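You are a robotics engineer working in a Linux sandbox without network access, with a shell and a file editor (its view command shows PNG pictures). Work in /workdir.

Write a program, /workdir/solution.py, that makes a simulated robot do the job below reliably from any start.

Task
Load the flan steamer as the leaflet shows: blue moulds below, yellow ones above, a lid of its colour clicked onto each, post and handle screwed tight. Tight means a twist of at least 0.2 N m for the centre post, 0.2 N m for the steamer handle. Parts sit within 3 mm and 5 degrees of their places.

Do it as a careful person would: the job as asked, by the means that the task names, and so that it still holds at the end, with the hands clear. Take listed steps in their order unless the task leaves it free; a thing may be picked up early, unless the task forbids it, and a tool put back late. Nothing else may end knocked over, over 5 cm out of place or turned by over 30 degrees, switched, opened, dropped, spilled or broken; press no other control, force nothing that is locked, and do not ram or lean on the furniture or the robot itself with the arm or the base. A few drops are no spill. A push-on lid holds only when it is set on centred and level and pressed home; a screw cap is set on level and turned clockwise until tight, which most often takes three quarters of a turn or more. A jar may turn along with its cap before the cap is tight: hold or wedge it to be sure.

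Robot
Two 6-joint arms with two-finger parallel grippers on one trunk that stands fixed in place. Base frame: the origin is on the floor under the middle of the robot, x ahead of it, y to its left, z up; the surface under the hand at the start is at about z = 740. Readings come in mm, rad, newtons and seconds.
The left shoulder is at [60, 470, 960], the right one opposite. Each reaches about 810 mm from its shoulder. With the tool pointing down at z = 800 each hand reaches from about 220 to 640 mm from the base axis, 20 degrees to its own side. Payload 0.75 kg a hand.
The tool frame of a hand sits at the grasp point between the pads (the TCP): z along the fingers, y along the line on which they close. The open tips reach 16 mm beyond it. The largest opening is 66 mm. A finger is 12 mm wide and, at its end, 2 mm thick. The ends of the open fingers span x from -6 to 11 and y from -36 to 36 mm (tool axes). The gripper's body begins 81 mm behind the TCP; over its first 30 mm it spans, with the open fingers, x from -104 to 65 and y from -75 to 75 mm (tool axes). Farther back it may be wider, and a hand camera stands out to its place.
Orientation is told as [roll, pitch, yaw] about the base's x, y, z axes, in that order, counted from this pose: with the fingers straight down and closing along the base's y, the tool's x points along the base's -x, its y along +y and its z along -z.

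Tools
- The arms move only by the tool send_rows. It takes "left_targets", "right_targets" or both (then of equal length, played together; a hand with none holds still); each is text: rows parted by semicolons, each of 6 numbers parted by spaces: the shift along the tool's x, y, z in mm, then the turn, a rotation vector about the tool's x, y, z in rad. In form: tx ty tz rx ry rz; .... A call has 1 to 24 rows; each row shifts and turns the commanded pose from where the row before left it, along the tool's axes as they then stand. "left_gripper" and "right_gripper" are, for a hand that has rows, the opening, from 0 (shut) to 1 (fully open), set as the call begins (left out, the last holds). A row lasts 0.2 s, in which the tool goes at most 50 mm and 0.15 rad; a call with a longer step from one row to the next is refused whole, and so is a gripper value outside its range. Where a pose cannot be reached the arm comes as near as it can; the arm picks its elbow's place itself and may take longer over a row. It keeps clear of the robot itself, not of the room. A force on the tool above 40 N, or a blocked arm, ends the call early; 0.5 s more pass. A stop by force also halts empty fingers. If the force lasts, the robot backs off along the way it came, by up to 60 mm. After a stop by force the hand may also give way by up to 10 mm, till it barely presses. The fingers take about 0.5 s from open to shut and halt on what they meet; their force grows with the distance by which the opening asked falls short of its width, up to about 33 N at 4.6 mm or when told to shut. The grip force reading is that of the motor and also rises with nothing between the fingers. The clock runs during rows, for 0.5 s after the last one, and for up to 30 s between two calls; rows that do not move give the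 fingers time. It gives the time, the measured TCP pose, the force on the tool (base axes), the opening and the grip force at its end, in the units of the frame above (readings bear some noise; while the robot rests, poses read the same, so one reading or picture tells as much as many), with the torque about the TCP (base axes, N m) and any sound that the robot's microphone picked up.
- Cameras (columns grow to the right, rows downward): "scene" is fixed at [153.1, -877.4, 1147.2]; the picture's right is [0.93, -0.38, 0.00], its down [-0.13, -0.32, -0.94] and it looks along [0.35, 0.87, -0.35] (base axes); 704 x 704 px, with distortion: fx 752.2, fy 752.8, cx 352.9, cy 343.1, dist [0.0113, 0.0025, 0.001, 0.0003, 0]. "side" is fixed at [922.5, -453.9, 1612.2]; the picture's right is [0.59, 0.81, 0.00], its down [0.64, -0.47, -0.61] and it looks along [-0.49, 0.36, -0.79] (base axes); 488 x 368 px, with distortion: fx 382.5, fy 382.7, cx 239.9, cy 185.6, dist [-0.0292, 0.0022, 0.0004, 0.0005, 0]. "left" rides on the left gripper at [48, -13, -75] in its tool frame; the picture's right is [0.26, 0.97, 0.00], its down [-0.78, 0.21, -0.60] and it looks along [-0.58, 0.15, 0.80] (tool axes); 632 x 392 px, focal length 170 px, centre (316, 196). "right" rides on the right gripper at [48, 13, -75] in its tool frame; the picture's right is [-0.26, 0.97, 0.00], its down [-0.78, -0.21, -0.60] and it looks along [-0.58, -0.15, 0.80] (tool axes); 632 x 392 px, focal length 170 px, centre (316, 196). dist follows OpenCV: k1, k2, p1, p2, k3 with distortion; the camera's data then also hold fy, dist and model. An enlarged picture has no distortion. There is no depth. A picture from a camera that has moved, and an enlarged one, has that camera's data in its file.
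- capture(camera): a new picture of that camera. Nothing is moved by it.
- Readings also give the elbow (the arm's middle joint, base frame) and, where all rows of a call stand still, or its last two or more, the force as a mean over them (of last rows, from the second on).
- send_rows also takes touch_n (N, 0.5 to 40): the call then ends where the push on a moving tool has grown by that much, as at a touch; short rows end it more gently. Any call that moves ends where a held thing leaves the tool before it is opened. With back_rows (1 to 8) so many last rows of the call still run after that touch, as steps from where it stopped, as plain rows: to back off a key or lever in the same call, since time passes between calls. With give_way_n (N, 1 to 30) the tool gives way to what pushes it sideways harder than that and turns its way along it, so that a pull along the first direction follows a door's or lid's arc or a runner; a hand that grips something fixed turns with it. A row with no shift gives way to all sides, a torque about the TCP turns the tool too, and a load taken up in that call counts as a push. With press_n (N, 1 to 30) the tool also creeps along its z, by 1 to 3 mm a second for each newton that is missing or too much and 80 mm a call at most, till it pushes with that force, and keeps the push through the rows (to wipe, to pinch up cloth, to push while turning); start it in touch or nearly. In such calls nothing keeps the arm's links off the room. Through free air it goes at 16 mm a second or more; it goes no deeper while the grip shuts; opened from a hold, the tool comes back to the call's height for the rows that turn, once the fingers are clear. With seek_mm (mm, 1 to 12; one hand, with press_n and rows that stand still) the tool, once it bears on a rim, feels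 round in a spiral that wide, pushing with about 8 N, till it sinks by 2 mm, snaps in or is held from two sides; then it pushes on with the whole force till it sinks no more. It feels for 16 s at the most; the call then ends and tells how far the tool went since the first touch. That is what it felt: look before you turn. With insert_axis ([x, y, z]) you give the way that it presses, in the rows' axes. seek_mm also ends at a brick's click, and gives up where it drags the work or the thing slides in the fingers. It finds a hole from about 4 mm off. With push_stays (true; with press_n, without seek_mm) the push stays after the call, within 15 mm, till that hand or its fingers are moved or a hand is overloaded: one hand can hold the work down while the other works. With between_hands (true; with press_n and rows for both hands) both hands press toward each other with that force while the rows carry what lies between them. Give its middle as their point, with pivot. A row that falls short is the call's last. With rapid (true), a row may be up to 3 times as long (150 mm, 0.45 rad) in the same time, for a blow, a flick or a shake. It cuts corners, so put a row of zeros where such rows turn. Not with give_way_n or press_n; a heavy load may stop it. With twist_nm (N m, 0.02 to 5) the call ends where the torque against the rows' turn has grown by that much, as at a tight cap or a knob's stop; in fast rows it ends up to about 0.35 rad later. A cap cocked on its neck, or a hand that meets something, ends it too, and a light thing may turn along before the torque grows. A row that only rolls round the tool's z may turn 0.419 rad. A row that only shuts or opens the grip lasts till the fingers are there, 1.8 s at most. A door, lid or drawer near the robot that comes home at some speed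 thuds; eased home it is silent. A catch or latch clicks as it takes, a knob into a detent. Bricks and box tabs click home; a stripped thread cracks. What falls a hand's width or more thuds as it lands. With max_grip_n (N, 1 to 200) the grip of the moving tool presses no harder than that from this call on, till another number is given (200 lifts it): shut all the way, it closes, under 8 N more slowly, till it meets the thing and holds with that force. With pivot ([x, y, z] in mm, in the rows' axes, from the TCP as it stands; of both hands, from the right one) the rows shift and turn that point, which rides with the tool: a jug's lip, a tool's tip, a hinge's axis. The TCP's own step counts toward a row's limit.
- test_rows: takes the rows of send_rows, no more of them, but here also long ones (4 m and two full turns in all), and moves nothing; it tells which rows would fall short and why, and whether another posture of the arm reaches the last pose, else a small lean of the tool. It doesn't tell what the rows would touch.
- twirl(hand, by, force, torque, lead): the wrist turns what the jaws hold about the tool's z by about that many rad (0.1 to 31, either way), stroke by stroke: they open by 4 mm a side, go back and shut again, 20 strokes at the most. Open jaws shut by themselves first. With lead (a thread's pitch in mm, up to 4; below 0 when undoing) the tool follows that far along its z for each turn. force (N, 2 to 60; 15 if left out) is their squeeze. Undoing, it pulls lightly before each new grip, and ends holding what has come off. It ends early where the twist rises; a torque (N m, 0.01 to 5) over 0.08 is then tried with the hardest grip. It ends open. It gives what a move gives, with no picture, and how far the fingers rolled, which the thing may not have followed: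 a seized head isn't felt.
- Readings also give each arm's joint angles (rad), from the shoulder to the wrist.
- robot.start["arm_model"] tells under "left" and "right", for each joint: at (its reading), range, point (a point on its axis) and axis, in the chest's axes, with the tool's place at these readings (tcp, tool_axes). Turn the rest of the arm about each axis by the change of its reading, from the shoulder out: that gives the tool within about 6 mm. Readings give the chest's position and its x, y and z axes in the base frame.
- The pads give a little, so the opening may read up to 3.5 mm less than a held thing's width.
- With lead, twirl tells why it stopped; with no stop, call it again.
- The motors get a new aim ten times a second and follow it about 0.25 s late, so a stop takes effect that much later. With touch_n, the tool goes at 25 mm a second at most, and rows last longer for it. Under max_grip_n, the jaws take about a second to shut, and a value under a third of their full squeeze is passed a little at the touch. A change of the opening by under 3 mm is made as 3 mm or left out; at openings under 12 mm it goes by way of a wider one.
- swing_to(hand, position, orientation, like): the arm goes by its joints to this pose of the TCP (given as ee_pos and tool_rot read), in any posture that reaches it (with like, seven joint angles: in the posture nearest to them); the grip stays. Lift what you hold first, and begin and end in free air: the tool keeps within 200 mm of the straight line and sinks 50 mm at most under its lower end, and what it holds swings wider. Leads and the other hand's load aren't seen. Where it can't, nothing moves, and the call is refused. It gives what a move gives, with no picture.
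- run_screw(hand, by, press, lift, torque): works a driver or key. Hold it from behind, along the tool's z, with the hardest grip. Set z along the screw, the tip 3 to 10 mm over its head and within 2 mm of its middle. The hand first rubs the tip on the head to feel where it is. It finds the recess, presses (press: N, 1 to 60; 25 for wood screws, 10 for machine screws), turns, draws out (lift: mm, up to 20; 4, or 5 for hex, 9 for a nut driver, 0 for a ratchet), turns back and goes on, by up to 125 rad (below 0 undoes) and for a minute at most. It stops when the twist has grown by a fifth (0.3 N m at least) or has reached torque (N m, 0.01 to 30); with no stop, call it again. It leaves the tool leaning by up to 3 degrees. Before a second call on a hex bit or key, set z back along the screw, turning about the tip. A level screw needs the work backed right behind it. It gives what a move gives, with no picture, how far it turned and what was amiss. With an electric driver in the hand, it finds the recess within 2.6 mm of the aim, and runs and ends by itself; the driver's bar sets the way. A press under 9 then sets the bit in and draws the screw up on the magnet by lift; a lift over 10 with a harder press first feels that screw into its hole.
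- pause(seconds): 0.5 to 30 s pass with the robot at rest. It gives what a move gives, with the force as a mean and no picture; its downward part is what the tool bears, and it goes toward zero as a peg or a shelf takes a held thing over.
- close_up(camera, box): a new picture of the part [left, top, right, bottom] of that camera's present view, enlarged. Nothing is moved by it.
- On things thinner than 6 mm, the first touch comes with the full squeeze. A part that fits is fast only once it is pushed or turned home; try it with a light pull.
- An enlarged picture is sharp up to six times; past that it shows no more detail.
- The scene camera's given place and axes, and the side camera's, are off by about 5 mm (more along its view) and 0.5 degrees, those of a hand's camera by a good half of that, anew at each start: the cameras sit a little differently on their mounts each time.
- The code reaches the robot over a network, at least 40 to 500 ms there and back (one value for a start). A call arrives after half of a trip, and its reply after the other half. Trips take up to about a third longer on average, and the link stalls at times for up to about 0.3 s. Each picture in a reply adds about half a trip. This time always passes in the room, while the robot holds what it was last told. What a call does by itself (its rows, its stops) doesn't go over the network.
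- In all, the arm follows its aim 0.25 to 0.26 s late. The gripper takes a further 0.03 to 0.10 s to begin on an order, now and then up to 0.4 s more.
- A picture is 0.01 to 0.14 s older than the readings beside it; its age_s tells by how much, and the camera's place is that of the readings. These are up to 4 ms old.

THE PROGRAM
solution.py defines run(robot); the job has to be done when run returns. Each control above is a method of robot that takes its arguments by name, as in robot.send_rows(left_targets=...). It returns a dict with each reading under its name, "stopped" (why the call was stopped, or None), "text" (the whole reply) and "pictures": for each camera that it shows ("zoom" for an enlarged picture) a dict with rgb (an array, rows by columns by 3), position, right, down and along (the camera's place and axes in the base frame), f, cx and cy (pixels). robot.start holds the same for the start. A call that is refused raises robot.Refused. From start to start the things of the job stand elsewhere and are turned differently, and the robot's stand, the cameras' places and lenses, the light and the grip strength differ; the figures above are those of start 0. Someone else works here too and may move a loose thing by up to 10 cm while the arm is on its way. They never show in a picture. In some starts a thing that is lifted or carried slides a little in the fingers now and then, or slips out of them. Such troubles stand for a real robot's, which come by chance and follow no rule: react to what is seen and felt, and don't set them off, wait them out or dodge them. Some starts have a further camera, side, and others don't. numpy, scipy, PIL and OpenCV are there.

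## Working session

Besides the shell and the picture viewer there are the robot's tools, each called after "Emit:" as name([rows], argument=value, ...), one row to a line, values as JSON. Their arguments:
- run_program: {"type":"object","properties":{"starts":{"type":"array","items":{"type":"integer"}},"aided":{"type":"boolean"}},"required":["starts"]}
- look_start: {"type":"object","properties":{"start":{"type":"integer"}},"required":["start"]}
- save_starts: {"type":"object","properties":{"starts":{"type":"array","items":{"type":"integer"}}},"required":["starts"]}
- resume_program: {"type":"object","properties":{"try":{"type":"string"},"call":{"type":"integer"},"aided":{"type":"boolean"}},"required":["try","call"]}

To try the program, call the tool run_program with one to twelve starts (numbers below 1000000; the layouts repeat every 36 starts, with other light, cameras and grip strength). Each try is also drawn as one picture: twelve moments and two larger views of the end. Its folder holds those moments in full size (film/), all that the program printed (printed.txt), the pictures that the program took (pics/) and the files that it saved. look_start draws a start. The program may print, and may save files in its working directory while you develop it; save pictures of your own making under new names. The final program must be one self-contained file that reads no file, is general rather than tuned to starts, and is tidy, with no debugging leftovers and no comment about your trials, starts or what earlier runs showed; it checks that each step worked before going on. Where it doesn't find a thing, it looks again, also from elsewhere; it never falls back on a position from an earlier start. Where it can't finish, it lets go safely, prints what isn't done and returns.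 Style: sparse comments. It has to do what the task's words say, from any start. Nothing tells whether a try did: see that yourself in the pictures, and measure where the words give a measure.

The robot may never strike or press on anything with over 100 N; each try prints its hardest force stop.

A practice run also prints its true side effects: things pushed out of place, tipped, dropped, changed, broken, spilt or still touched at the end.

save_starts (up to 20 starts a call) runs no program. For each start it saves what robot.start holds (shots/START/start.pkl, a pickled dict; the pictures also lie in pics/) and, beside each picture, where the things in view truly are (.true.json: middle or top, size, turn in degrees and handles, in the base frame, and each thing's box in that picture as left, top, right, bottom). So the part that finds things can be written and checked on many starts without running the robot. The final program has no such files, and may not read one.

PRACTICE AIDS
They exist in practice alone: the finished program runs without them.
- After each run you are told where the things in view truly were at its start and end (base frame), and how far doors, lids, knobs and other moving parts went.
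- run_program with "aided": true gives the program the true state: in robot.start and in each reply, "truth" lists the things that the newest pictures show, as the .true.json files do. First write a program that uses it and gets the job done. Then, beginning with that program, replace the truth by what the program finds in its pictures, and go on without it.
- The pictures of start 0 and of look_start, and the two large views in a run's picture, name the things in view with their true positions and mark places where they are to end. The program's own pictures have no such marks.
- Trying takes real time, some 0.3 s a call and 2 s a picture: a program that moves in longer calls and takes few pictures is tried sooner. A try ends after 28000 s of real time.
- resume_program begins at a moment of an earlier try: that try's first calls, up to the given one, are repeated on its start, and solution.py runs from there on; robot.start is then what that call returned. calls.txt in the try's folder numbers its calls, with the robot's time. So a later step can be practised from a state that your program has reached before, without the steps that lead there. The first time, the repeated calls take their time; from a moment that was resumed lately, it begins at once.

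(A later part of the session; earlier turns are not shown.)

View /tmp/a.png

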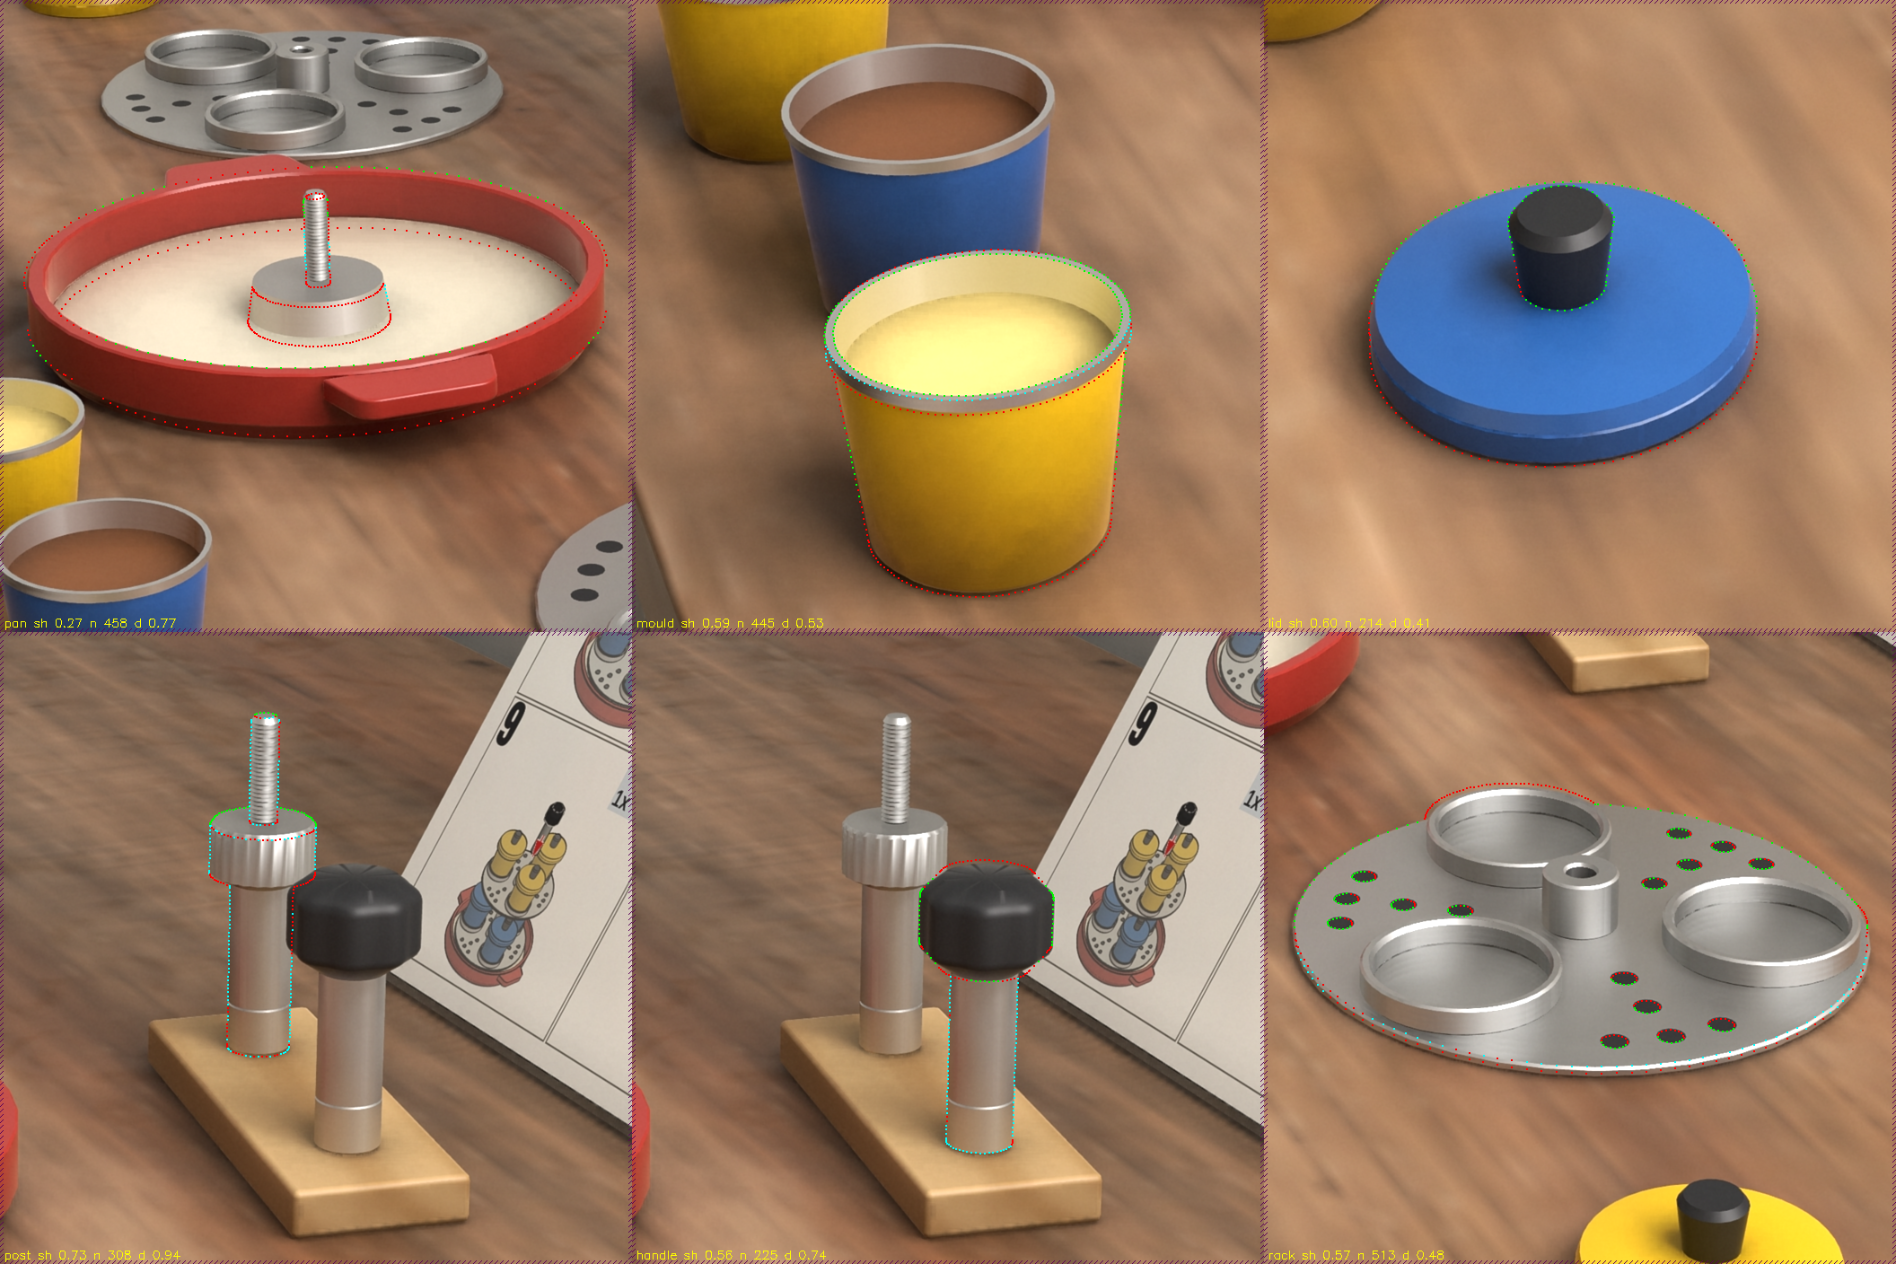

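View /tmp/b.png

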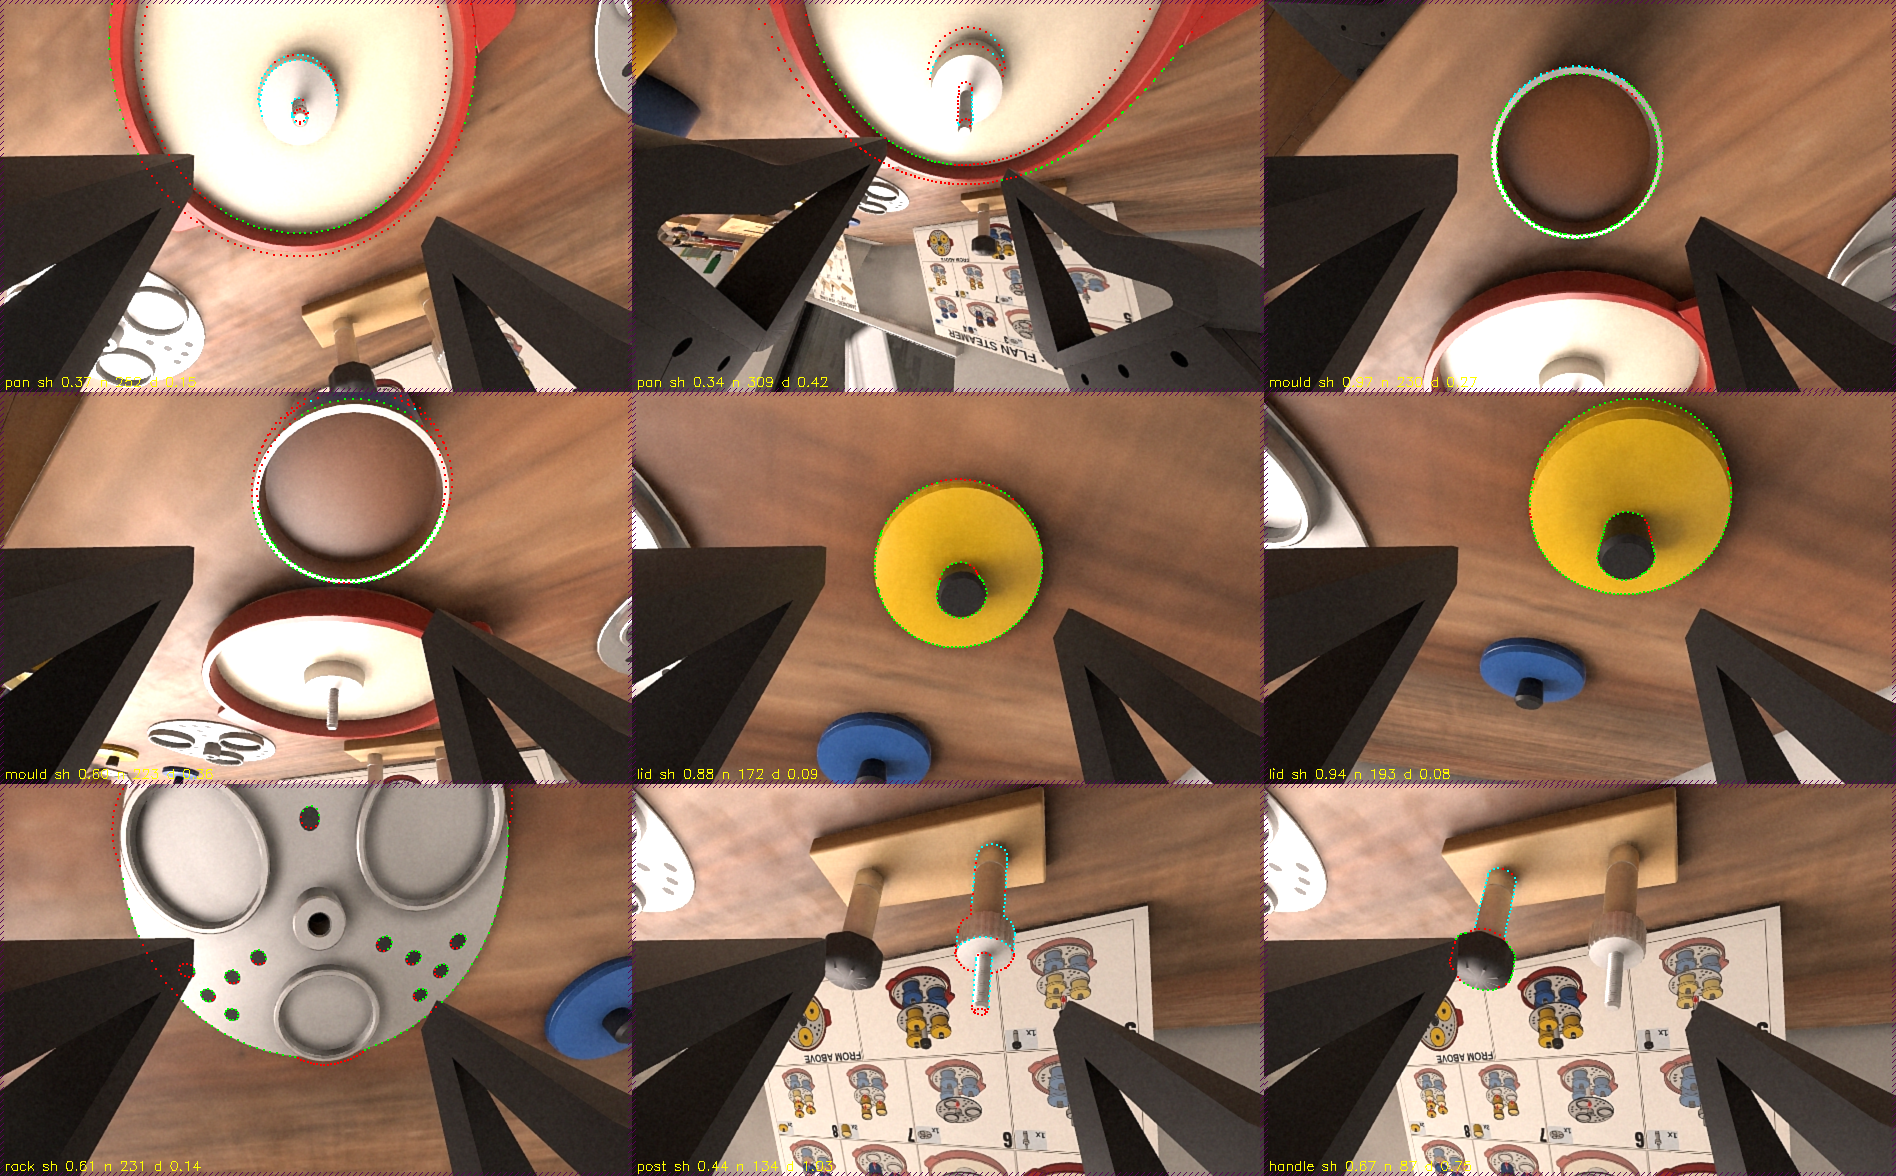

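```bash
cd /workdir; ls; ls dev; wc -l dev/*.py; cat dev/p1_vision.py
```

```text
dev
pics
runs
shots
solution.py
start0
an3.py
an3b.pkl
an3b.py
an4.py
base0.py
dbg.py
e1.py
e2.py
e3.py
e4.py
e5.py
geo1.py
geo2.py
geo3.py
geo4.py
geo5.py
geo5b.py
kin.py
mont.py
p1_vision.py
plot.py
rackposes.pkl
t1.py
   14 dev/an3.py
   54 dev/an3b.py
   12 dev/an4.py
   30 dev/base0.py
   14 dev/dbg.py
   18 dev/e1.py
   30 dev/e2.py
   18 dev/e3.py
   27 dev/e4.py
   19 dev/e5.py
   30 dev/geo1.py
   37 dev/geo2.py
   28 dev/geo3.py
   20 dev/geo4.py
   39 dev/geo5.py
   27 dev/geo5b.py
   26 dev/kin.py
   14 dev/mont.py
  346 dev/p1_vision.py
   17 dev/plot.py
   23 dev/t1.py
  843 total
"""Loads the flan steamer: racks, moulds, lids, centre post and handle. Lengths in mm, angles in rad."""
import cv2
import numpy as np

UP = np.array([0.0, 0.0, 1.0])
TABLE = 740.0
DEG = np.pi / 180


# ---------------------------------------------------------------- geometry

def rot(vector):
    return cv2.Rodrigues(np.asarray(vector, float))[0]


def rotvec(R):
    skew = np.array([R[2, 1] - R[1, 2], R[0, 2] - R[2, 0], R[1, 0] - R[0, 1]]) / 2
    sine, cosine = np.linalg.norm(skew), (np.trace(R) - 1) / 2
    if sine < 1e-6:
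        return skew if cosine > 0 else cv2.Rodrigues(np.ascontiguousarray(R))[0].ravel()
    return skew / sine * np.arctan2(sine, cosine)


def frame(position=(0, 0, 0), R=np.eye(3)):
    T = np.eye(4)
    T[:3, :3], T[:3, 3] = R, position
    return T


def upright(position, yaw=0.0):
    return frame(position, rot([0, 0, yaw]))


def inv(T):
    return frame(-T[:3, :3].T @ T[:3, 3], T[:3, :3].T)


def apply(T, points):
    return np.asarray(points, float) @ T[:3, :3].T + T[:3, 3]


def nudged(T, step):
    return frame(T[:3, 3] + step[:3], rot(step[3:]) @ T[:3, :3])


def difference(A, B):
    return np.r_[A[:3, 3] - B[:3, 3], rotvec(A[:3, :3] @ B[:3, :3].T)]


def raised(T, height):
    return frame(T[:3, 3] + height * UP, T[:3, :3])


def orthonormal(M):
    u, _, v = np.linalg.svd(np.asarray(M, float))
    return u @ v


def polar(radius, angle, z=0.0):
    return np.array([radius * np.cos(angle), radius * np.sin(angle), z])


def wrap(angle, period=2 * np.pi):
    return (angle + period / 2) % period - period / 2


def yaw_of(T):
    return np.arctan2(T[1, 0] - T[0, 1], T[0, 0] + T[1, 1])


def lean_of(T):
    return np.arccos(np.clip(T[2, 2], -1, 1))


def apart(a, b):
    return float(np.hypot(a[0] - b[0], a[1] - b[1]))


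# ---------------------------------------------------------------- shapes of the parts

# Look of each material: log(R/G), log(B/G), and darkness.
LOOKS = {"table": (0.33, -0.30, 0), "blue": (-0.62, 0.55, 0), "yellow": (0.22, -1.35, 0), "red": (0.95, -0.1, 0),
         "cream": (0.07, -0.12, 0), "steel": (0.04, -0.05, 0), "dark": (0.03, -0.03, -1.1),
         "cocoa": (0.32, -0.28, 0), "custard": (0.11, -0.45, 0), "mirror": (0.2, -0.2, 0)}
MATERIALS = list(LOOKS)
LOOK = np.array(list(LOOKS.values()))
MIRROR = MATERIALS.index("mirror")


class Shape:
    """Turned solids; a profile lists r, z, material, r, z, material, ..., r, z."""

    def __init__(self, *profiles):
        faces = []
        for centre, p in profiles:
            faces += [(*centre[:2], p[i], p[i + 1], p[i + 3], p[i + 4], MATERIALS.index(p[i + 2]))
                      for i in range(0, len(p) - 2, 3)]
        self.faces = np.array(faces, float)
        circles = np.unique(np.r_[self.faces[:, [0, 1, 2, 3]], self.faces[:, [0, 1, 4, 5]]], axis=0)
        self.circles = circles[circles[:, 2] > 0]
        self.radius = (np.hypot(self.circles[:, 0], self.circles[:, 1]) + self.circles[:, 2]).max()
        self.height = self.faces[:, [3, 5]].max()

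    def cast(self, eye, rays):
        """Distance to the first face that each ray meets, and its material."""
        cx, cy, r0, z0, r1, z1, material = self.faces.T
        dx, dy, dz = rays.T[:, :, None]
        ox, oy, flat = eye[0] - cx, eye[1] - cy, z0 == z1
        slope = (r1 - r0) / np.where(flat, 1, z1 - z0)
        re = r0 + slope * (eye[2] - z0)
        with np.errstate(all="ignore"):
            a = dx * dx + dy * dy - (slope * dz) ** 2
            b = ox * dx + oy * dy - re * slope * dz
            root = np.sqrt(b * b - a * (ox * ox + oy * oy - re * re))
            t = (z0 - eye[2]) / dz
            r = np.hypot(ox + t * dx, oy + t * dy)
            best = np.where(flat & (t > 0) & ((r - r0) * (r - r1) <= 0), t, np.inf)
            for t in ((-b - root) / a, (-b + root) / a):
                z = eye[2] + t * dz
                best = np.where(~flat & (t > 0) & ((z - z0) * (z - z1) <= 0) & (t < best), t, best)
        return best.min(1), material[best.argmin(1)].astype(int)

    def contours(self, eye, spacing):
        """Points and tangents on all circles and on the outlines of all cones."""
        points, tangents = [], []
        for cx, cy, r, z in self.circles:
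            a = np.linspace(0, 2 * np.pi, int(np.clip(2 * np.pi * r / spacing, 10, 130)), endpoint=False)
            points.append(np.c_[cx + r * np.cos(a), cy + r * np.sin(a), np.full(len(a), z)])
            tangents.append(np.c_[-np.sin(a), np.cos(a), 0 * a])
        for cx, cy, r0, z0, r1, z1, _ in self.faces:
            if z1 - z0 < 2 * spacing:
                continue
            cosine = (r0 + (r1 - r0) / (z1 - z0) * (eye[2] - z0)) / max(apart(eye, (cx, cy)), 1e-6)
            if abs(cosine) < 1:
                for a in np.arctan2(eye[1] - cy, eye[0] - cx) + np.arccos(cosine) * np.array([-1, 1]):
                    low, high = polar(r0, a, z0) + [cx, cy, 0], polar(r1, a, z1) + [cx, cy, 0]
                    n = int((z1 - z0) / spacing)
                    points.append(low + (np.arange(n)[:, None] + 0.5) / n * (high - low))
                    tangents.append(np.tile((high - low) / np.linalg.norm(high - low), (n, 1)))
        return np.concatenate(points), np.concatenate(tangents)


AXIS = (0, 0)
RING_RADIUS, PLATE, HUB = 54.0, 2.0, 20.0
BOSS, POST_HEAD, STUD, MOULD_HEIGHT = 18.0, 68.0, 31.0, 45.0
RINGS = [polar(RING_RADIUS, a * DEG, PLATE) for a in (0, 120, 240)]
HOLES = [polar(r, (a + b) * DEG, PLATE) for a in (60, 180, 300)
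         for r, b in ((35, 0), (52, 0), (69, 0), (69, 13), (69, -13))]
PAN = Shape((AXIS, (86, 0, "red", 97, 10, "red", 97, 25, "red", 96, 26, "red", 92.5, 26, "red", 89, 5, "cream",
                    24, 5, "mirror", 22, BOSS, "steel", 4, BOSS, "mirror", 4, 47.5, "mirror", 3, 49, "steel", 0, 49)))
RACK = Shape((AXIS, (82, 0, "mirror", 82, PLATE, "steel", 11, PLATE, "steel", 11, HUB, "steel", 0, HUB)),
             *[(c, (27.8, PLATE, "steel", 27.8, 10, "steel", 25, 10, "steel", 24.3, PLATE)) for c in RINGS],
             *[(c, (3.5, PLATE + 0.05, "dark", 0, PLATE + 0.05)) for c in HOLES])
MOULDS = {colour: Shape((AXIS, (0, 0, colour, 21.5, 0, colour, 22.7, 1.5, colour, 27.3, 42, "mirror", 28, 42, "mirror",
                                28, MOULD_HEIGHT, "steel", 26.4, MOULD_HEIGHT, filling, 25.5, 36, filling, 0, 36)))
          for colour, filling in (("blue", "cocoa"), ("yellow", "custard"))}
LIDS = {colour: Shape((AXIS, (0, 0, colour, 31.5, 0, colour, 31.5, 5.5, colour, 30.5, 9.5, colour, 7, 11, "dark",
                              8.5, 23, "dark", 7, 25, "dark", 0, 25))) for colour in ("blue", "yellow")}
POST = Shape((AXIS, (9, 0, "mirror", 9, 51, "mirror", 15, 52.5, "mirror", 15, 67, "steel", 14.2, POST_HEAD, "steel",
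                     4, POST_HEAD, "mirror", 4, 97.5, "mirror", 3, 99, "steel", 0, 99)))
HANDLE = Shape((AXIS, (9, 0, "mirror", 9, 50, "dark", 12, 50, "dark", 17.7, 57, "dark", 17.7, 70, "dark", 12.5, 76, "dark",
                       0, 78)))


# ---------------------------------------------------------------- pictures

class View:
    """One picture with its camera's pose; `hidden` are convex clouds of points that block it."""

    def __init__(self, picture, pose, hidden=()):
        self.pose, self.f = pose, picture["f"]
        self.centre = np.array([picture["cx"], picture["cy"]])
        self.rgb = cv2.GaussianBlur(np.asarray(picture["rgb"], np.float32), (0, 0), 0.6)
        log = np.log(cv2.GaussianBlur(self.rgb, (0, 0), 0.6) + 12)
        self.look = np.dstack([log[..., 0] - log[..., 1], log[..., 2] - log[..., 1], log.max(2)])
        self.size = np.array(self.rgb.shape[1::-1])
        self.free = np.ones(self.rgb.shape[:2], np.uint8)
        for cloud in hidden:
            cv2.fillConvexPoly(self.free, cv2.convexHull(self.project(cloud).astype(np.int32)), 0)
        self.free = cv2.erode(self.free, np.ones((9, 9), np.uint8), borderValue=0)

    def project(self, points):
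        local = apply(inv(self.pose), points)
        return local[:, :2] / np.maximum(local[:, 2:], 3) * self.f + self.centre

    def rays(self, uv):
        rays = np.c_[(uv - self.centre) / self.f, np.ones(len(uv))] @ self.pose[:3, :3].T
        return rays / np.linalg.norm(rays, axis=1)[:, None]

    def sees(self, points):
        uv = np.clip(self.project(points), 0, self.size - 1).round().astype(int)
        return (self.free[uv[:, 1], uv[:, 0]] > 0) & (apply(inv(self.pose), points)[:, 2] > 15)

    def scale(self, point):
        """Pixels per mm at a point."""
        return self.f / np.linalg.norm(point - self.pose[:3, 3])

    def cast(self, uv, bodies):
        rays = self.rays(uv)
        depth, material = np.full(len(uv), np.inf), np.zeros(len(uv), int)
        for shape, pose in bodies:
            eye, local = apply(inv(pose), self.pose[:3, 3]), rays @ pose[:3, :3]
            miss = np.linalg.norm(np.cross(local, [0, 0, shape.height / 2] - eye), axis=1)
            near = np.flatnonzero(miss < np.hypot(shape.radius, shape.height / 2))
            if len(near):
                d, m = shape.cast(eye, local[near])
                material[near] = np.where(d < depth[near], m, material[near])
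                depth[near] = np.minimum(d, depth[near])
        return depth, material

    def edges(self, bodies, others=()):
        """The bodies' visible edges: points, normals in the picture, and the change of look across them."""
        points, tangents, eye = [], [], self.pose[:3, 3]
        for shape, pose in bodies:
            p, t = shape.contours(apply(inv(pose), eye), max(4 / self.scale(pose[:3, 3]), 1.2))
            points.append(apply(pose, p))
            tangents.append(t @ pose[:3, :3].T)
        points, tangents = np.concatenate(points), np.concatenate(tangents)
        seen = self.sees(points)
        points, tangents = points[seen], tangents[seen]
        uv = self.project(points)
        normals = (self.project(points + 0.1 * tangents) - uv)[:, ::-1] * [1, -1]
        normals /= np.linalg.norm(normals, axis=1)[:, None] + 1e-9
        depth, material = self.cast(np.r_[uv + 0.35 * normals, uv - 0.35 * normals], [*bodies, *others])
        depth, (outer, inner) = depth.reshape(2, -1), material.reshape(2, -1)
        change = LOOK[outer] - LOOK[inner]
        faint = np.linalg.norm(change, axis=1) < 0.3
        change[faint] = 0
        keep = (np.abs(depth.min(0) - np.linalg.norm(points - eye, axis=1)) < 2 + 4 / self.scale(bodies[0][1][:3, 3]))
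        keep &= (outer != inner) & (~faint | (outer == MIRROR) | (inner == MIRROR))
        return points[keep], normals[keep], change[keep]

    def across(self, image, uv, normals, offsets):
        at = (uv[:, None] + normals[:, None] * offsets[..., None]).astype(np.float32)
        return cv2.remap(image, at[..., 0], at[..., 1], cv2.INTER_LINEAR, borderMode=cv2.BORDER_REPLICATE)

    def responses(self, uv, normals, change, reach):
        """How well the picture matches each edge at whole pixels from -reach to reach; 1 is as expected."""
        look = self.across(self.look, uv, normals, np.arange(-reach - 1.5, reach + 2))
        step = look[:, 3:] - look[:, :-3]
        strength = (change ** 2).sum(1)[:, None]
        signed = np.einsum("ntc,nc->nt", step, change) / np.maximum(strength, 1e-6)
        return np.where(strength > 0, signed, np.minimum(np.linalg.norm(step, axis=2) / 0.4, 0.99))

    def match(self, uv, normals, change, reach):
        """Offset of the best match along each normal, nan where there is none."""
        response = self.responses(uv, normals, change, reach + 1)
        mid, t = response[:, 1:-1], np.arange(-reach, reach + 1)
        peak = (mid >= response[:, :-2]) & (mid >= response[:, 2:]) & (mid > 0.25)
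        score = peak * np.sqrt(np.clip(mid, 0, 1.5)) * np.exp(-(t / reach) ** 2)
        offsets = t[score.argmax(1)][:, None] + np.arange(-2, 2.1, 0.5)
        slope = (np.diff(self.across(self.rgb, uv, normals, offsets), axis=1) ** 2).sum(2) + 1e-3
        found = (slope * (offsets[:, 1:] - 0.25)).sum(1) / slope.sum(1)
        return np.where(peak.any(1), found, np.nan)

    def jacobian(self, points, normals, centre):
        """Pixels along each normal per shift, and per turn about the centre."""
        local = apply(inv(self.pose), points)
        slope = np.c_[normals, -(normals * local[:, :2]).sum(1) / local[:, 2]] * (self.f / local[:, 2:])
        slope = slope @ self.pose[:3, :3].T
        return np.c_[slope, np.cross(points - centre, slope)]


class Fit:
    """Where a rigid group of bodies really stands in a view, starting from a guess of its pose.

    `spread` is how far the guess may be off (mm across, mm up, rad of lean, rad of yaw); `search` widens the
    first step by so many mm, `search_yaw` by so many rad."""

    def __init__(self, view, pose, parts, others=(), spread=(5, 3, 0.03, 0.03), search=0.0, search_yaw=0.0):
        self.view, self.pose, self.parts, self.others = view, pose, parts, others
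        self.share, self.count, self.information = 0.0, 0, np.zeros((6, 6))
        self.prior = np.diag(1 / np.array(spread, float)[[0, 0, 1, 2, 2, 3]] ** 2)
        if search:
            self.search(search, search_yaw)
        if search > 15 or search_yaw:
            self.search(5, min(search_yaw, 0.05))
        guess = self.pose
        for reaches in ((2.5, 1.5), (1.0, 0.6, 0.6)):
            self.refine(guess, reaches)

    def edges(self):
        return self.view.edges([(shape, self.pose @ place) for shape, place in self.parts], self.others)

    def search(self, span, turn):
        points, normals, change = self.edges()
        if len(points) < 12:
            return
        some = np.unique(np.linspace(0, len(points) - 1, 260).astype(int))
        points, normals, change = points[some], normals[some], change[some]
        view, centre = self.view, self.pose[:3, 3]
        step = max(span / 16, 1.2 / view.scale(centre), 0.7)
        ticks = np.arange(-round(span / step), round(span / step) + 1) * step
        shifts = np.array([(x, y, 0) for x in ticks for y in ticks if np.hypot(x, y) <= span + step / 2])
        width = max(1.5, 0.75 * step * view.scale(centre))
        look = cv2.GaussianBlur(view.look, (0, 0), width / 2) if width > 1.6 else view.look
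        strength, best = (change ** 2).sum(1), (-np.inf, None)
        for yaw in np.linspace(-turn, turn, 2 * int(np.ceil(turn / 0.035)) + 1):
            R = rot(self.pose[:3, 2] * yaw)
            moved = ((points - centre) @ R.T + centre + shifts[:, None]).reshape(-1, 3)
            uv = view.project(moved).reshape(len(shifts), -1, 2)
            a, b = (cv2.remap(look, (uv + s * width * normals).astype(np.float32), None, cv2.INTER_LINEAR,
                              borderMode=cv2.BORDER_REPLICATE) for s in (1, -1))
            signed = np.clip(np.einsum("snc,nc->sn", a - b, change) / np.maximum(strength, 1e-6), -0.3, 0.8)
            score = np.where(strength > 0, signed, np.minimum(np.linalg.norm(a - b, axis=2), 0.3))
            score = (score * view.sees(moved).reshape(len(shifts), -1)).sum(1)
            if score.max() > best[0]:
                best = score.max(), frame(centre + shifts[score.argmax()], R @ self.pose[:3, :3])
        self.pose = best[1]

    def refine(self, guess, reaches):
        points, normals, change = self.edges()
        self.share, self.count = 0.0, len(points)
        if self.count < 12:
            return
        view, local = self.view, apply(inv(self.pose), points)
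        scale = view.scale(points.mean(0))
        weight = np.where(change.any(1), 1, 0.4) * min(1, 40 / self.count) / 0.35 ** 2
        for reach in reaches:
            reach = int(np.clip(np.ceil(reach * scale), 2, 14))
            uv = view.project(apply(self.pose, local))
            offsets = view.match(uv, normals, change, reach)
            found = ~np.isnan(offsets)
            targets = uv + np.nan_to_num(offsets)[:, None] * normals
            for softness in (reach / 2, reach / 3, max(reach / 5, 0.5)):
                points = apply(self.pose, local)
                error = ((targets - view.project(points)) * normals).sum(1)
                J = view.jacobian(points, normals, self.pose[:3, 3])
                w = weight * found / (1 + (error / softness) ** 2) ** 2
                self.information = J.T * w @ J
                step = np.linalg.solve(self.information + self.prior,
                                       J.T @ (w * error) - self.prior @ difference(self.pose, guess))
                self.pose = nudged(self.pose, step)
        self.share = float(np.average(found & (np.abs(error) < max(1.0, 0.3 * scale)), weights=weight))

    def doubt(self):
        """Standard deviation across, from the picture and the guess together."""
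        return float(np.sqrt(np.linalg.eigvalsh(np.linalg.inv(self.information + self.prior)[:2, :2]).max()))

    def good(self, share=0.55, count=25):
        return self.share >= share and self.count >= count


def alone(shape):
    return [(shape, np.eye(4))]
```

```bash
cd /workdir; cat dev/t1.py dev/dbg.py dev/base0.py dev/kin.py dev/mont.py; cat solution.py | head -80
```

```text
exec(open('p1_vision.py').read()); exec(open('dbg.py').read())
import pickle,time
from mont import mont
np.set_printoptions(linewidth=200,suppress=True,precision=2)
def load(f): return pickle.load(open(f,'rb'))
def camT(p): return frame(p['position'],orthonormal(np.c_[p['right'],p['down'],p['along']]))
def handview(f,err=(3.5,-1.6,-1.2)):
    p=load(f); T=camT(p); c=T[:3,3]+T[:3,:3]@[0,-5,90]; R=rot(np.array(err)*DEG)
    return View(p,frame(c+[7,-2,-7],R)@frame(-c)@T)
def sceneview(n):
    p=load(f'../runs/002_start0/{n}.pkl'); T=camT(p); T[:3,3]+=[1.7,-4.6,0.4]; return View(p,T)
H=lambda n,r='004': handview(f'../runs/{r}_start0/{n}.pkl')
CASES=[('pan',sceneview('z_pan'),PAN,(440,80,740),0),('mould',sceneview('z_mould'),MOULDS['yellow'],(300,-240,740),0),('lid',sceneview('z_lid'),LIDS['blue'],(316,-363,740),0),
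 ('post',sceneview('z_post'),POST,(626,94,754),0),('handle',sceneview('z_post'),HANDLE,(614,12,754),0),('rack',sceneview('z_rack'),RACK,(512,-170,740),85*DEG),
 ('pan',H('pan_hi_z0'),PAN,(440,80,740),0),('pan',H('pan_t'),PAN,(440,80,740),0),('mould',H('mould_z0'),MOULDS['blue'],(306,184,740),0),('mould',H('mould_t_z0'),MOULDS['blue'],(306,184,740),0),
 ('lid',H('lid_z0'),LIDS['yellow'],(462,497,740),0),('lid',H('lid_t_z0'),LIDS['yellow'],(462,497,740),0),('rack',H('rack_mid_z0'),RACK,(510,324,740),0),('post',H('post_z0'),POST,(626,94,754),0),('handle',H('post_z0'),HANDLE,(614,12,754),0)]
if __name__=='__main__':
    ims=[]
    for n,v,sh,p,y in CASES:
        t=time.time(); sc=v.f>1000
        f=Fit(v,upright(p,y),alone(sh),spread=(10,0.3 if sc else 5,0.002 if sc else 0.04,0.03),search=25); dt=time.time()-t
        print(n,f.pose[:3,3],rotvec(f.pose[:3,:3])/DEG,round(f.share,2),f.count,round(dt,2)); ims.append(overlay(f,n))
    mont([cv2.resize(i,(632,632)) for i in ims[:6]],'/tmp/a.png',3); mont(ims[6:],'/tmp/b.png',3)
def overlay(fit, text='', im=None):
    v=fit.view
    if im is None:
        im=np.clip(v.rgb*1.15,0,255).astype(np.uint8)
        im[(v.free==0)&(np.indices(v.free.shape).sum(0)%6==0)]=(90,0,90)
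    P,N,C=fit.edges()
    if len(P):
        uv=v.project(P); off=v.match(uv,N,C,3); sc=v.scale(P.mean(0))
        for (x,y),o,c in zip(uv,off,C):
            col=(255,0,0) if np.isnan(o) or abs(o)>max(1,0.3*sc) else (0,255,0) if c.any() else (0,255,255)
            cv2.rectangle(im,(int(x),int(y)),(int(x)+1,int(y)+1),col,-1)
    if text is not None:
        cv2.putText(im,'%s sh %.2f n %d d %.2f'%(text,fit.share,fit.count,fit.doubt()),(4,im.shape[0]-6),0,0.45,(255,255,0))
    return im
import numpy as np, pickle, time
from scipy.spatial.transform import Rotation as Rot
R0 = np.diag([-1., 1., -1.])
def pose(r, h):
    T = np.eye(4); T[:3,:3] = Rot.from_euler('xyz', r[h+'_tool_rot']).as_matrix() @ R0; T[:3,3] = r[h+'_ee_pos']; return T
def mk(p, yaw=0, tilt=0):
    T = np.eye(4); T[:3,:3] = Rot.from_euler('xyz', [0,-tilt,yaw]).as_matrix() @ R0; T[:3,3] = p; return T
def rows_between(A, B, step=30., astep=0.12, nmin=1):
    rv = Rot.from_matrix(A[:3,:3].T @ B[:3,:3]).as_rotvec()
    d = B[:3,3]-A[:3,3]
    n = max(nmin, int(np.ceil(max(np.linalg.norm(d)/step, np.linalg.norm(rv)/astep))))
    rows=[]; R=A[:3,:3]; dR=Rot.from_rotvec(rv/n).as_matrix()
    for i in range(n):
        rows.append(np.r_[R.T@d/n, rv/n]); R=R@dR
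    return rows
def txt(rows): return '; '.join(' '.join('%.4f'%v for v in r) for r in rows)
class A:
    def __init__(s, robot, h):
        s.robot=robot; s.h=h; s.r=robot.start; s.cmd=pose(s.r,h); s.log=[]
    def go(s, B, step=30., extra=0, **kw):
        rows=rows_between(s.cmd,B,step)+[np.zeros(6)]*extra
        while rows:
            t=time.time()
            s.r=s.robot.send_rows(**{s.h+'_targets':txt(rows[:24])}, **kw); rows=rows[24:]
            s.dt=time.time()-t
        s.cmd=B.copy()
        return s.r
    def show(s, tag=''):
        T=pose(s.r,s.h)
        print(tag,'t',s.r['time'],'cmd',s.cmd[:3,3].round(1),'err',(T[:3,3]-s.cmd[:3,3]).round(1),'rot',np.degrees(Rot.from_matrix(T[:3,:3]@s.cmd[:3,:3].T).as_rotvec()).round(2),'F',s.r[s.h+'_wrist_force'],'M',s.r[s.h+'_ft_torque'],'w',s.r[s.h+'_width'],s.r[s.h+'_gripper_force'],s.r['stopped'])
import numpy as np
from scipy.spatial.transform import Rotation as Rot
from scipy.optimize import least_squares
J=[0,1,3,4,5,6]
def rotm(v):
    import cv2
    return cv2.Rodrigues(np.asarray(v,float))[0]
class Kin:
    def __init__(s,m):
        s.q0=np.array(m['at'])[J]; s.ax=np.array(m['axis'])[J]; s.ax/=np.linalg.norm(s.ax,axis=1)[:,None]
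        s.pt=np.array(m['point'])[J]+[0,0,960]; s.T=np.eye(4); u,_,v=np.linalg.svd(np.array(m['tool_axes']).T); s.T[:3,:3]=u@v; s.T[:3,3]=np.array(m['tcp'])+[0,0,960]
    def fk(s,q,jac=False):
        R=np.eye(3); t=np.zeros(3); A=[];P=[]
        for i in range(6):
            A.append(R@s.ax[i]); P.append(R@s.pt[i]+t)
            Ri=rotm(s.ax[i]*(q[i]-s.q0[i])); t=t+R@(s.pt[i]-Ri@s.pt[i]); R=R@Ri
        T=np.eye(4); T[:3,:3]=R@s.T[:3,:3]; T[:3,3]=R@s.T[:3,3]+t
        if not jac: return T
        A=np.array(A); return T,np.r_[np.cross(A,T[:3,3]-np.array(P)).T,A.T]
    def ik(s,T,q):
        q=np.array(q,float)
        for i in range(50):
            F,Jm=s.fk(q,True); e=np.r_[T[:3,3]-F[:3,3],Rot.from_matrix(T[:3,:3]@F[:3,:3].T).as_rotvec()]
            d=np.linalg.solve(Jm,e); q+=d/max(1,np.abs(d).max()/0.3)
            if np.abs(d).max()<1e-7: break
        return q
import sys
from PIL import Image, ImageDraw
def mont(files,out,cols=3,scale=1.0):
    ims=[Image.open(f).convert('RGB') if isinstance(f,str) else Image.fromarray(f) for f in files]
    ims=[i.resize((int(i.width*scale),int(i.height*scale))) for i in ims]
    w=max(i.width for i in ims); h=max(i.height for i in ims)
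    rows=(len(ims)+cols-1)//cols
    W=Image.new('RGB',(w*cols,h*rows))
    for k,(i,f) in enumerate(zip(ims,files)):
        if isinstance(f,str): ImageDraw.Draw(i).text((3,3),f.split('/')[-1],fill=(0,255,0))
        W.paste(i,((k%cols)*w,(k//cols)*h))
    W.save(out)
if __name__=='__main__':
    mont(sys.argv[4:],sys.argv[1],int(sys.argv[2]),float(sys.argv[3]))
import numpy as np, pickle, time
from scipy.spatial.transform import Rotation as Rot
R0 = np.diag([-1., 1., -1.])
def pose(r, h):
    T = np.eye(4); T[:3,:3] = Rot.from_euler('xyz', r[h+'_tool_rot']).as_matrix() @ R0; T[:3,3] = r[h+'_ee_pos']; return T
def mk(p, yaw=0, tilt=0):
    T = np.eye(4); T[:3,:3] = Rot.from_euler('xyz', [0,-tilt,yaw]).as_matrix() @ R0; T[:3,3] = p; return T
def rows_between(A, B, step=30., astep=0.12, nmin=1):
    rv = Rot.from_matrix(A[:3,:3].T @ B[:3,:3]).as_rotvec()
    d = B[:3,3]-A[:3,3]
    n = max(nmin, int(np.ceil(max(np.linalg.norm(d)/step, np.linalg.norm(rv)/astep))))
    rows=[]; R=A[:3,:3]; dR=Rot.from_rotvec(rv/n).as_matrix()
    for i in range(n):
        rows.append(np.r_[R.T@d/n, rv/n]); R=R@dR
    return rows
def txt(rows): return '; '.join(' '.join('%.4f'%v for v in r) for r in rows)
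class A:
    def __init__(s, robot, h):
        s.robot=robot; s.h=h; s.r=robot.start; s.cmd=pose(s.r,h); s.log=[]
    def go(s, B, step=30., extra=0, **kw):
        rows=rows_between(s.cmd,B,step)+[np.zeros(6)]*extra
        while rows:
            t=time.time()
            s.r=s.robot.send_rows(**{s.h+'_targets':txt(rows[:24])}, **kw); rows=rows[24:]
            s.dt=time.time()-t
        s.cmd=B.copy()
        return s.r
    def show(s, tag=''):
        T=pose(s.r,s.h)
        print(tag,'t',s.r['time'],'cmd',s.cmd[:3,3].round(1),'err',(T[:3,3]-s.cmd[:3,3]).round(1),'rot',np.degrees(Rot.from_matrix(T[:3,:3]@s.cmd[:3,:3].T).as_rotvec()).round(2),'F',s.r[s.h+'_wrist_force'],'M',s.r[s.h+'_ft_torque'],'w',s.r[s.h+'_width'],s.r[s.h+'_gripper_force'],s.r['stopped'])
import numpy as np
from scipy.spatial.transform import Rotation as Rot
from scipy.optimize import least_squares
J=[0,1,3,4,5,6]
def rotm(v):
    import cv2
    return cv2.Rodrigues(np.asarray(v,float))[0]
class Kin:
    def __init__(s,m):
        s.q0=np.array(m['at'])[J]; s.ax=np.array(m['axis'])[J]; s.ax/=np.linalg.norm(s.ax,axis=1)[:,None]
        s.pt=np.array(m['point'])[J]+[0,0,960]; s.T=np.eye(4); u,_,v=np.linalg.svd(np.array(m['tool_axes']).T); s.T[:3,:3]=u@v; s.T[:3,3]=np.array(m['tcp'])+[0,0,960]
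    def fk(s,q,jac=False):
        R=np.eye(3); t=np.zeros(3); A=[];P=[]
        for i in range(6):
            A.append(R@s.ax[i]); P.append(R@s.pt[i]+t)
            Ri=rotm(s.ax[i]*(q[i]-s.q0[i])); t=t+R@(s.pt[i]-Ri@s.pt[i]); R=R@Ri
        T=np.eye(4); T[:3,:3]=R@s.T[:3,:3]; T[:3,3]=R@s.T[:3,3]+t
        if not jac: return T
        A=np.array(A); return T,np.r_[np.cross(A,T[:3,3]-np.array(P)).T,A.T]
    def ik(s,T,q):
        q=np.array(q,float)
        for i in range(50):
            F,Jm=s.fk(q,True); e=np.r_[T[:3,3]-F[:3,3],Rot.from_matrix(T[:3,:3]@F[:3,:3].T).as_rotvec()]
            d=np.linalg.solve(Jm,e); q+=d/max(1,np.abs(d).max()/0.3)
            if np.abs(d).max()<1e-7: break
        return q
from PIL import Image
def run(robot):
    def snap(name,c,b=None):
        r=robot.close_up(camera=c,box=b) if b else robot.capture(camera=c)
        pic=r['pictures']['zoom' if b else c]; pic['r']=last[0]; Image.fromarray(pic['rgb']).save(name+'.png'); pickle.dump(pic,open(name+'.pkl','wb'))
    last=[None]
    def grip(g,h='left'):
        r=robot.send_rows(**{h+'_targets':';'.join(['0 0 0 0 0 0']*5),h+'_gripper':g}); last[0]={k:v for k,v in r.items() if k not in('pictures','truth')}
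    robot.swing_to(hand='left',position=[560,560,1050],orientation=[0,-1.0,0.9])
    for i,g in enumerate((1,0.7,0.4,0.15)):
        grip(g); snap('own%d'%i,'left'); snap('ownz%d'%i,'left',[220,110,412,229])
    robot.swing_to(hand='right',position=[370,-40,900],orientation=[-0.0,-0.95,np.pi/2*0.9])
    for i,(yaw,g) in enumerate(((0,1.0),(-np.pi/2,1.0),(-np.pi/2,0.3))):
        robot.swing_to(hand='left',position=[370,70,900],orientation=[0,0,yaw]); grip(g)
        snap('side%d'%i,'right',[221,160,411,278])
    robot.swing_to(hand='left',position=[350,300,1000],orientation=[0,0,-0.5])
    robot.swing_to(hand='right',position=[460,-300,860],orientation=[0,-0.0,0.4]); grip(1,'right'); snap('r_full','right')
    robot.swing_to(hand='left',position=[590,60,880],orientation=[0,-0.7,-0.65]); grip(1); snap('h_full','left'); snap('h_z','left',[220,90,412,209])
    robot.swing_to(hand='left',position=[600,60,960],orientation=[0,-0.65,-0.65]); grip(1); snap('h2_full','left'); snap('h2_z','left',[220,10,412,129])
```

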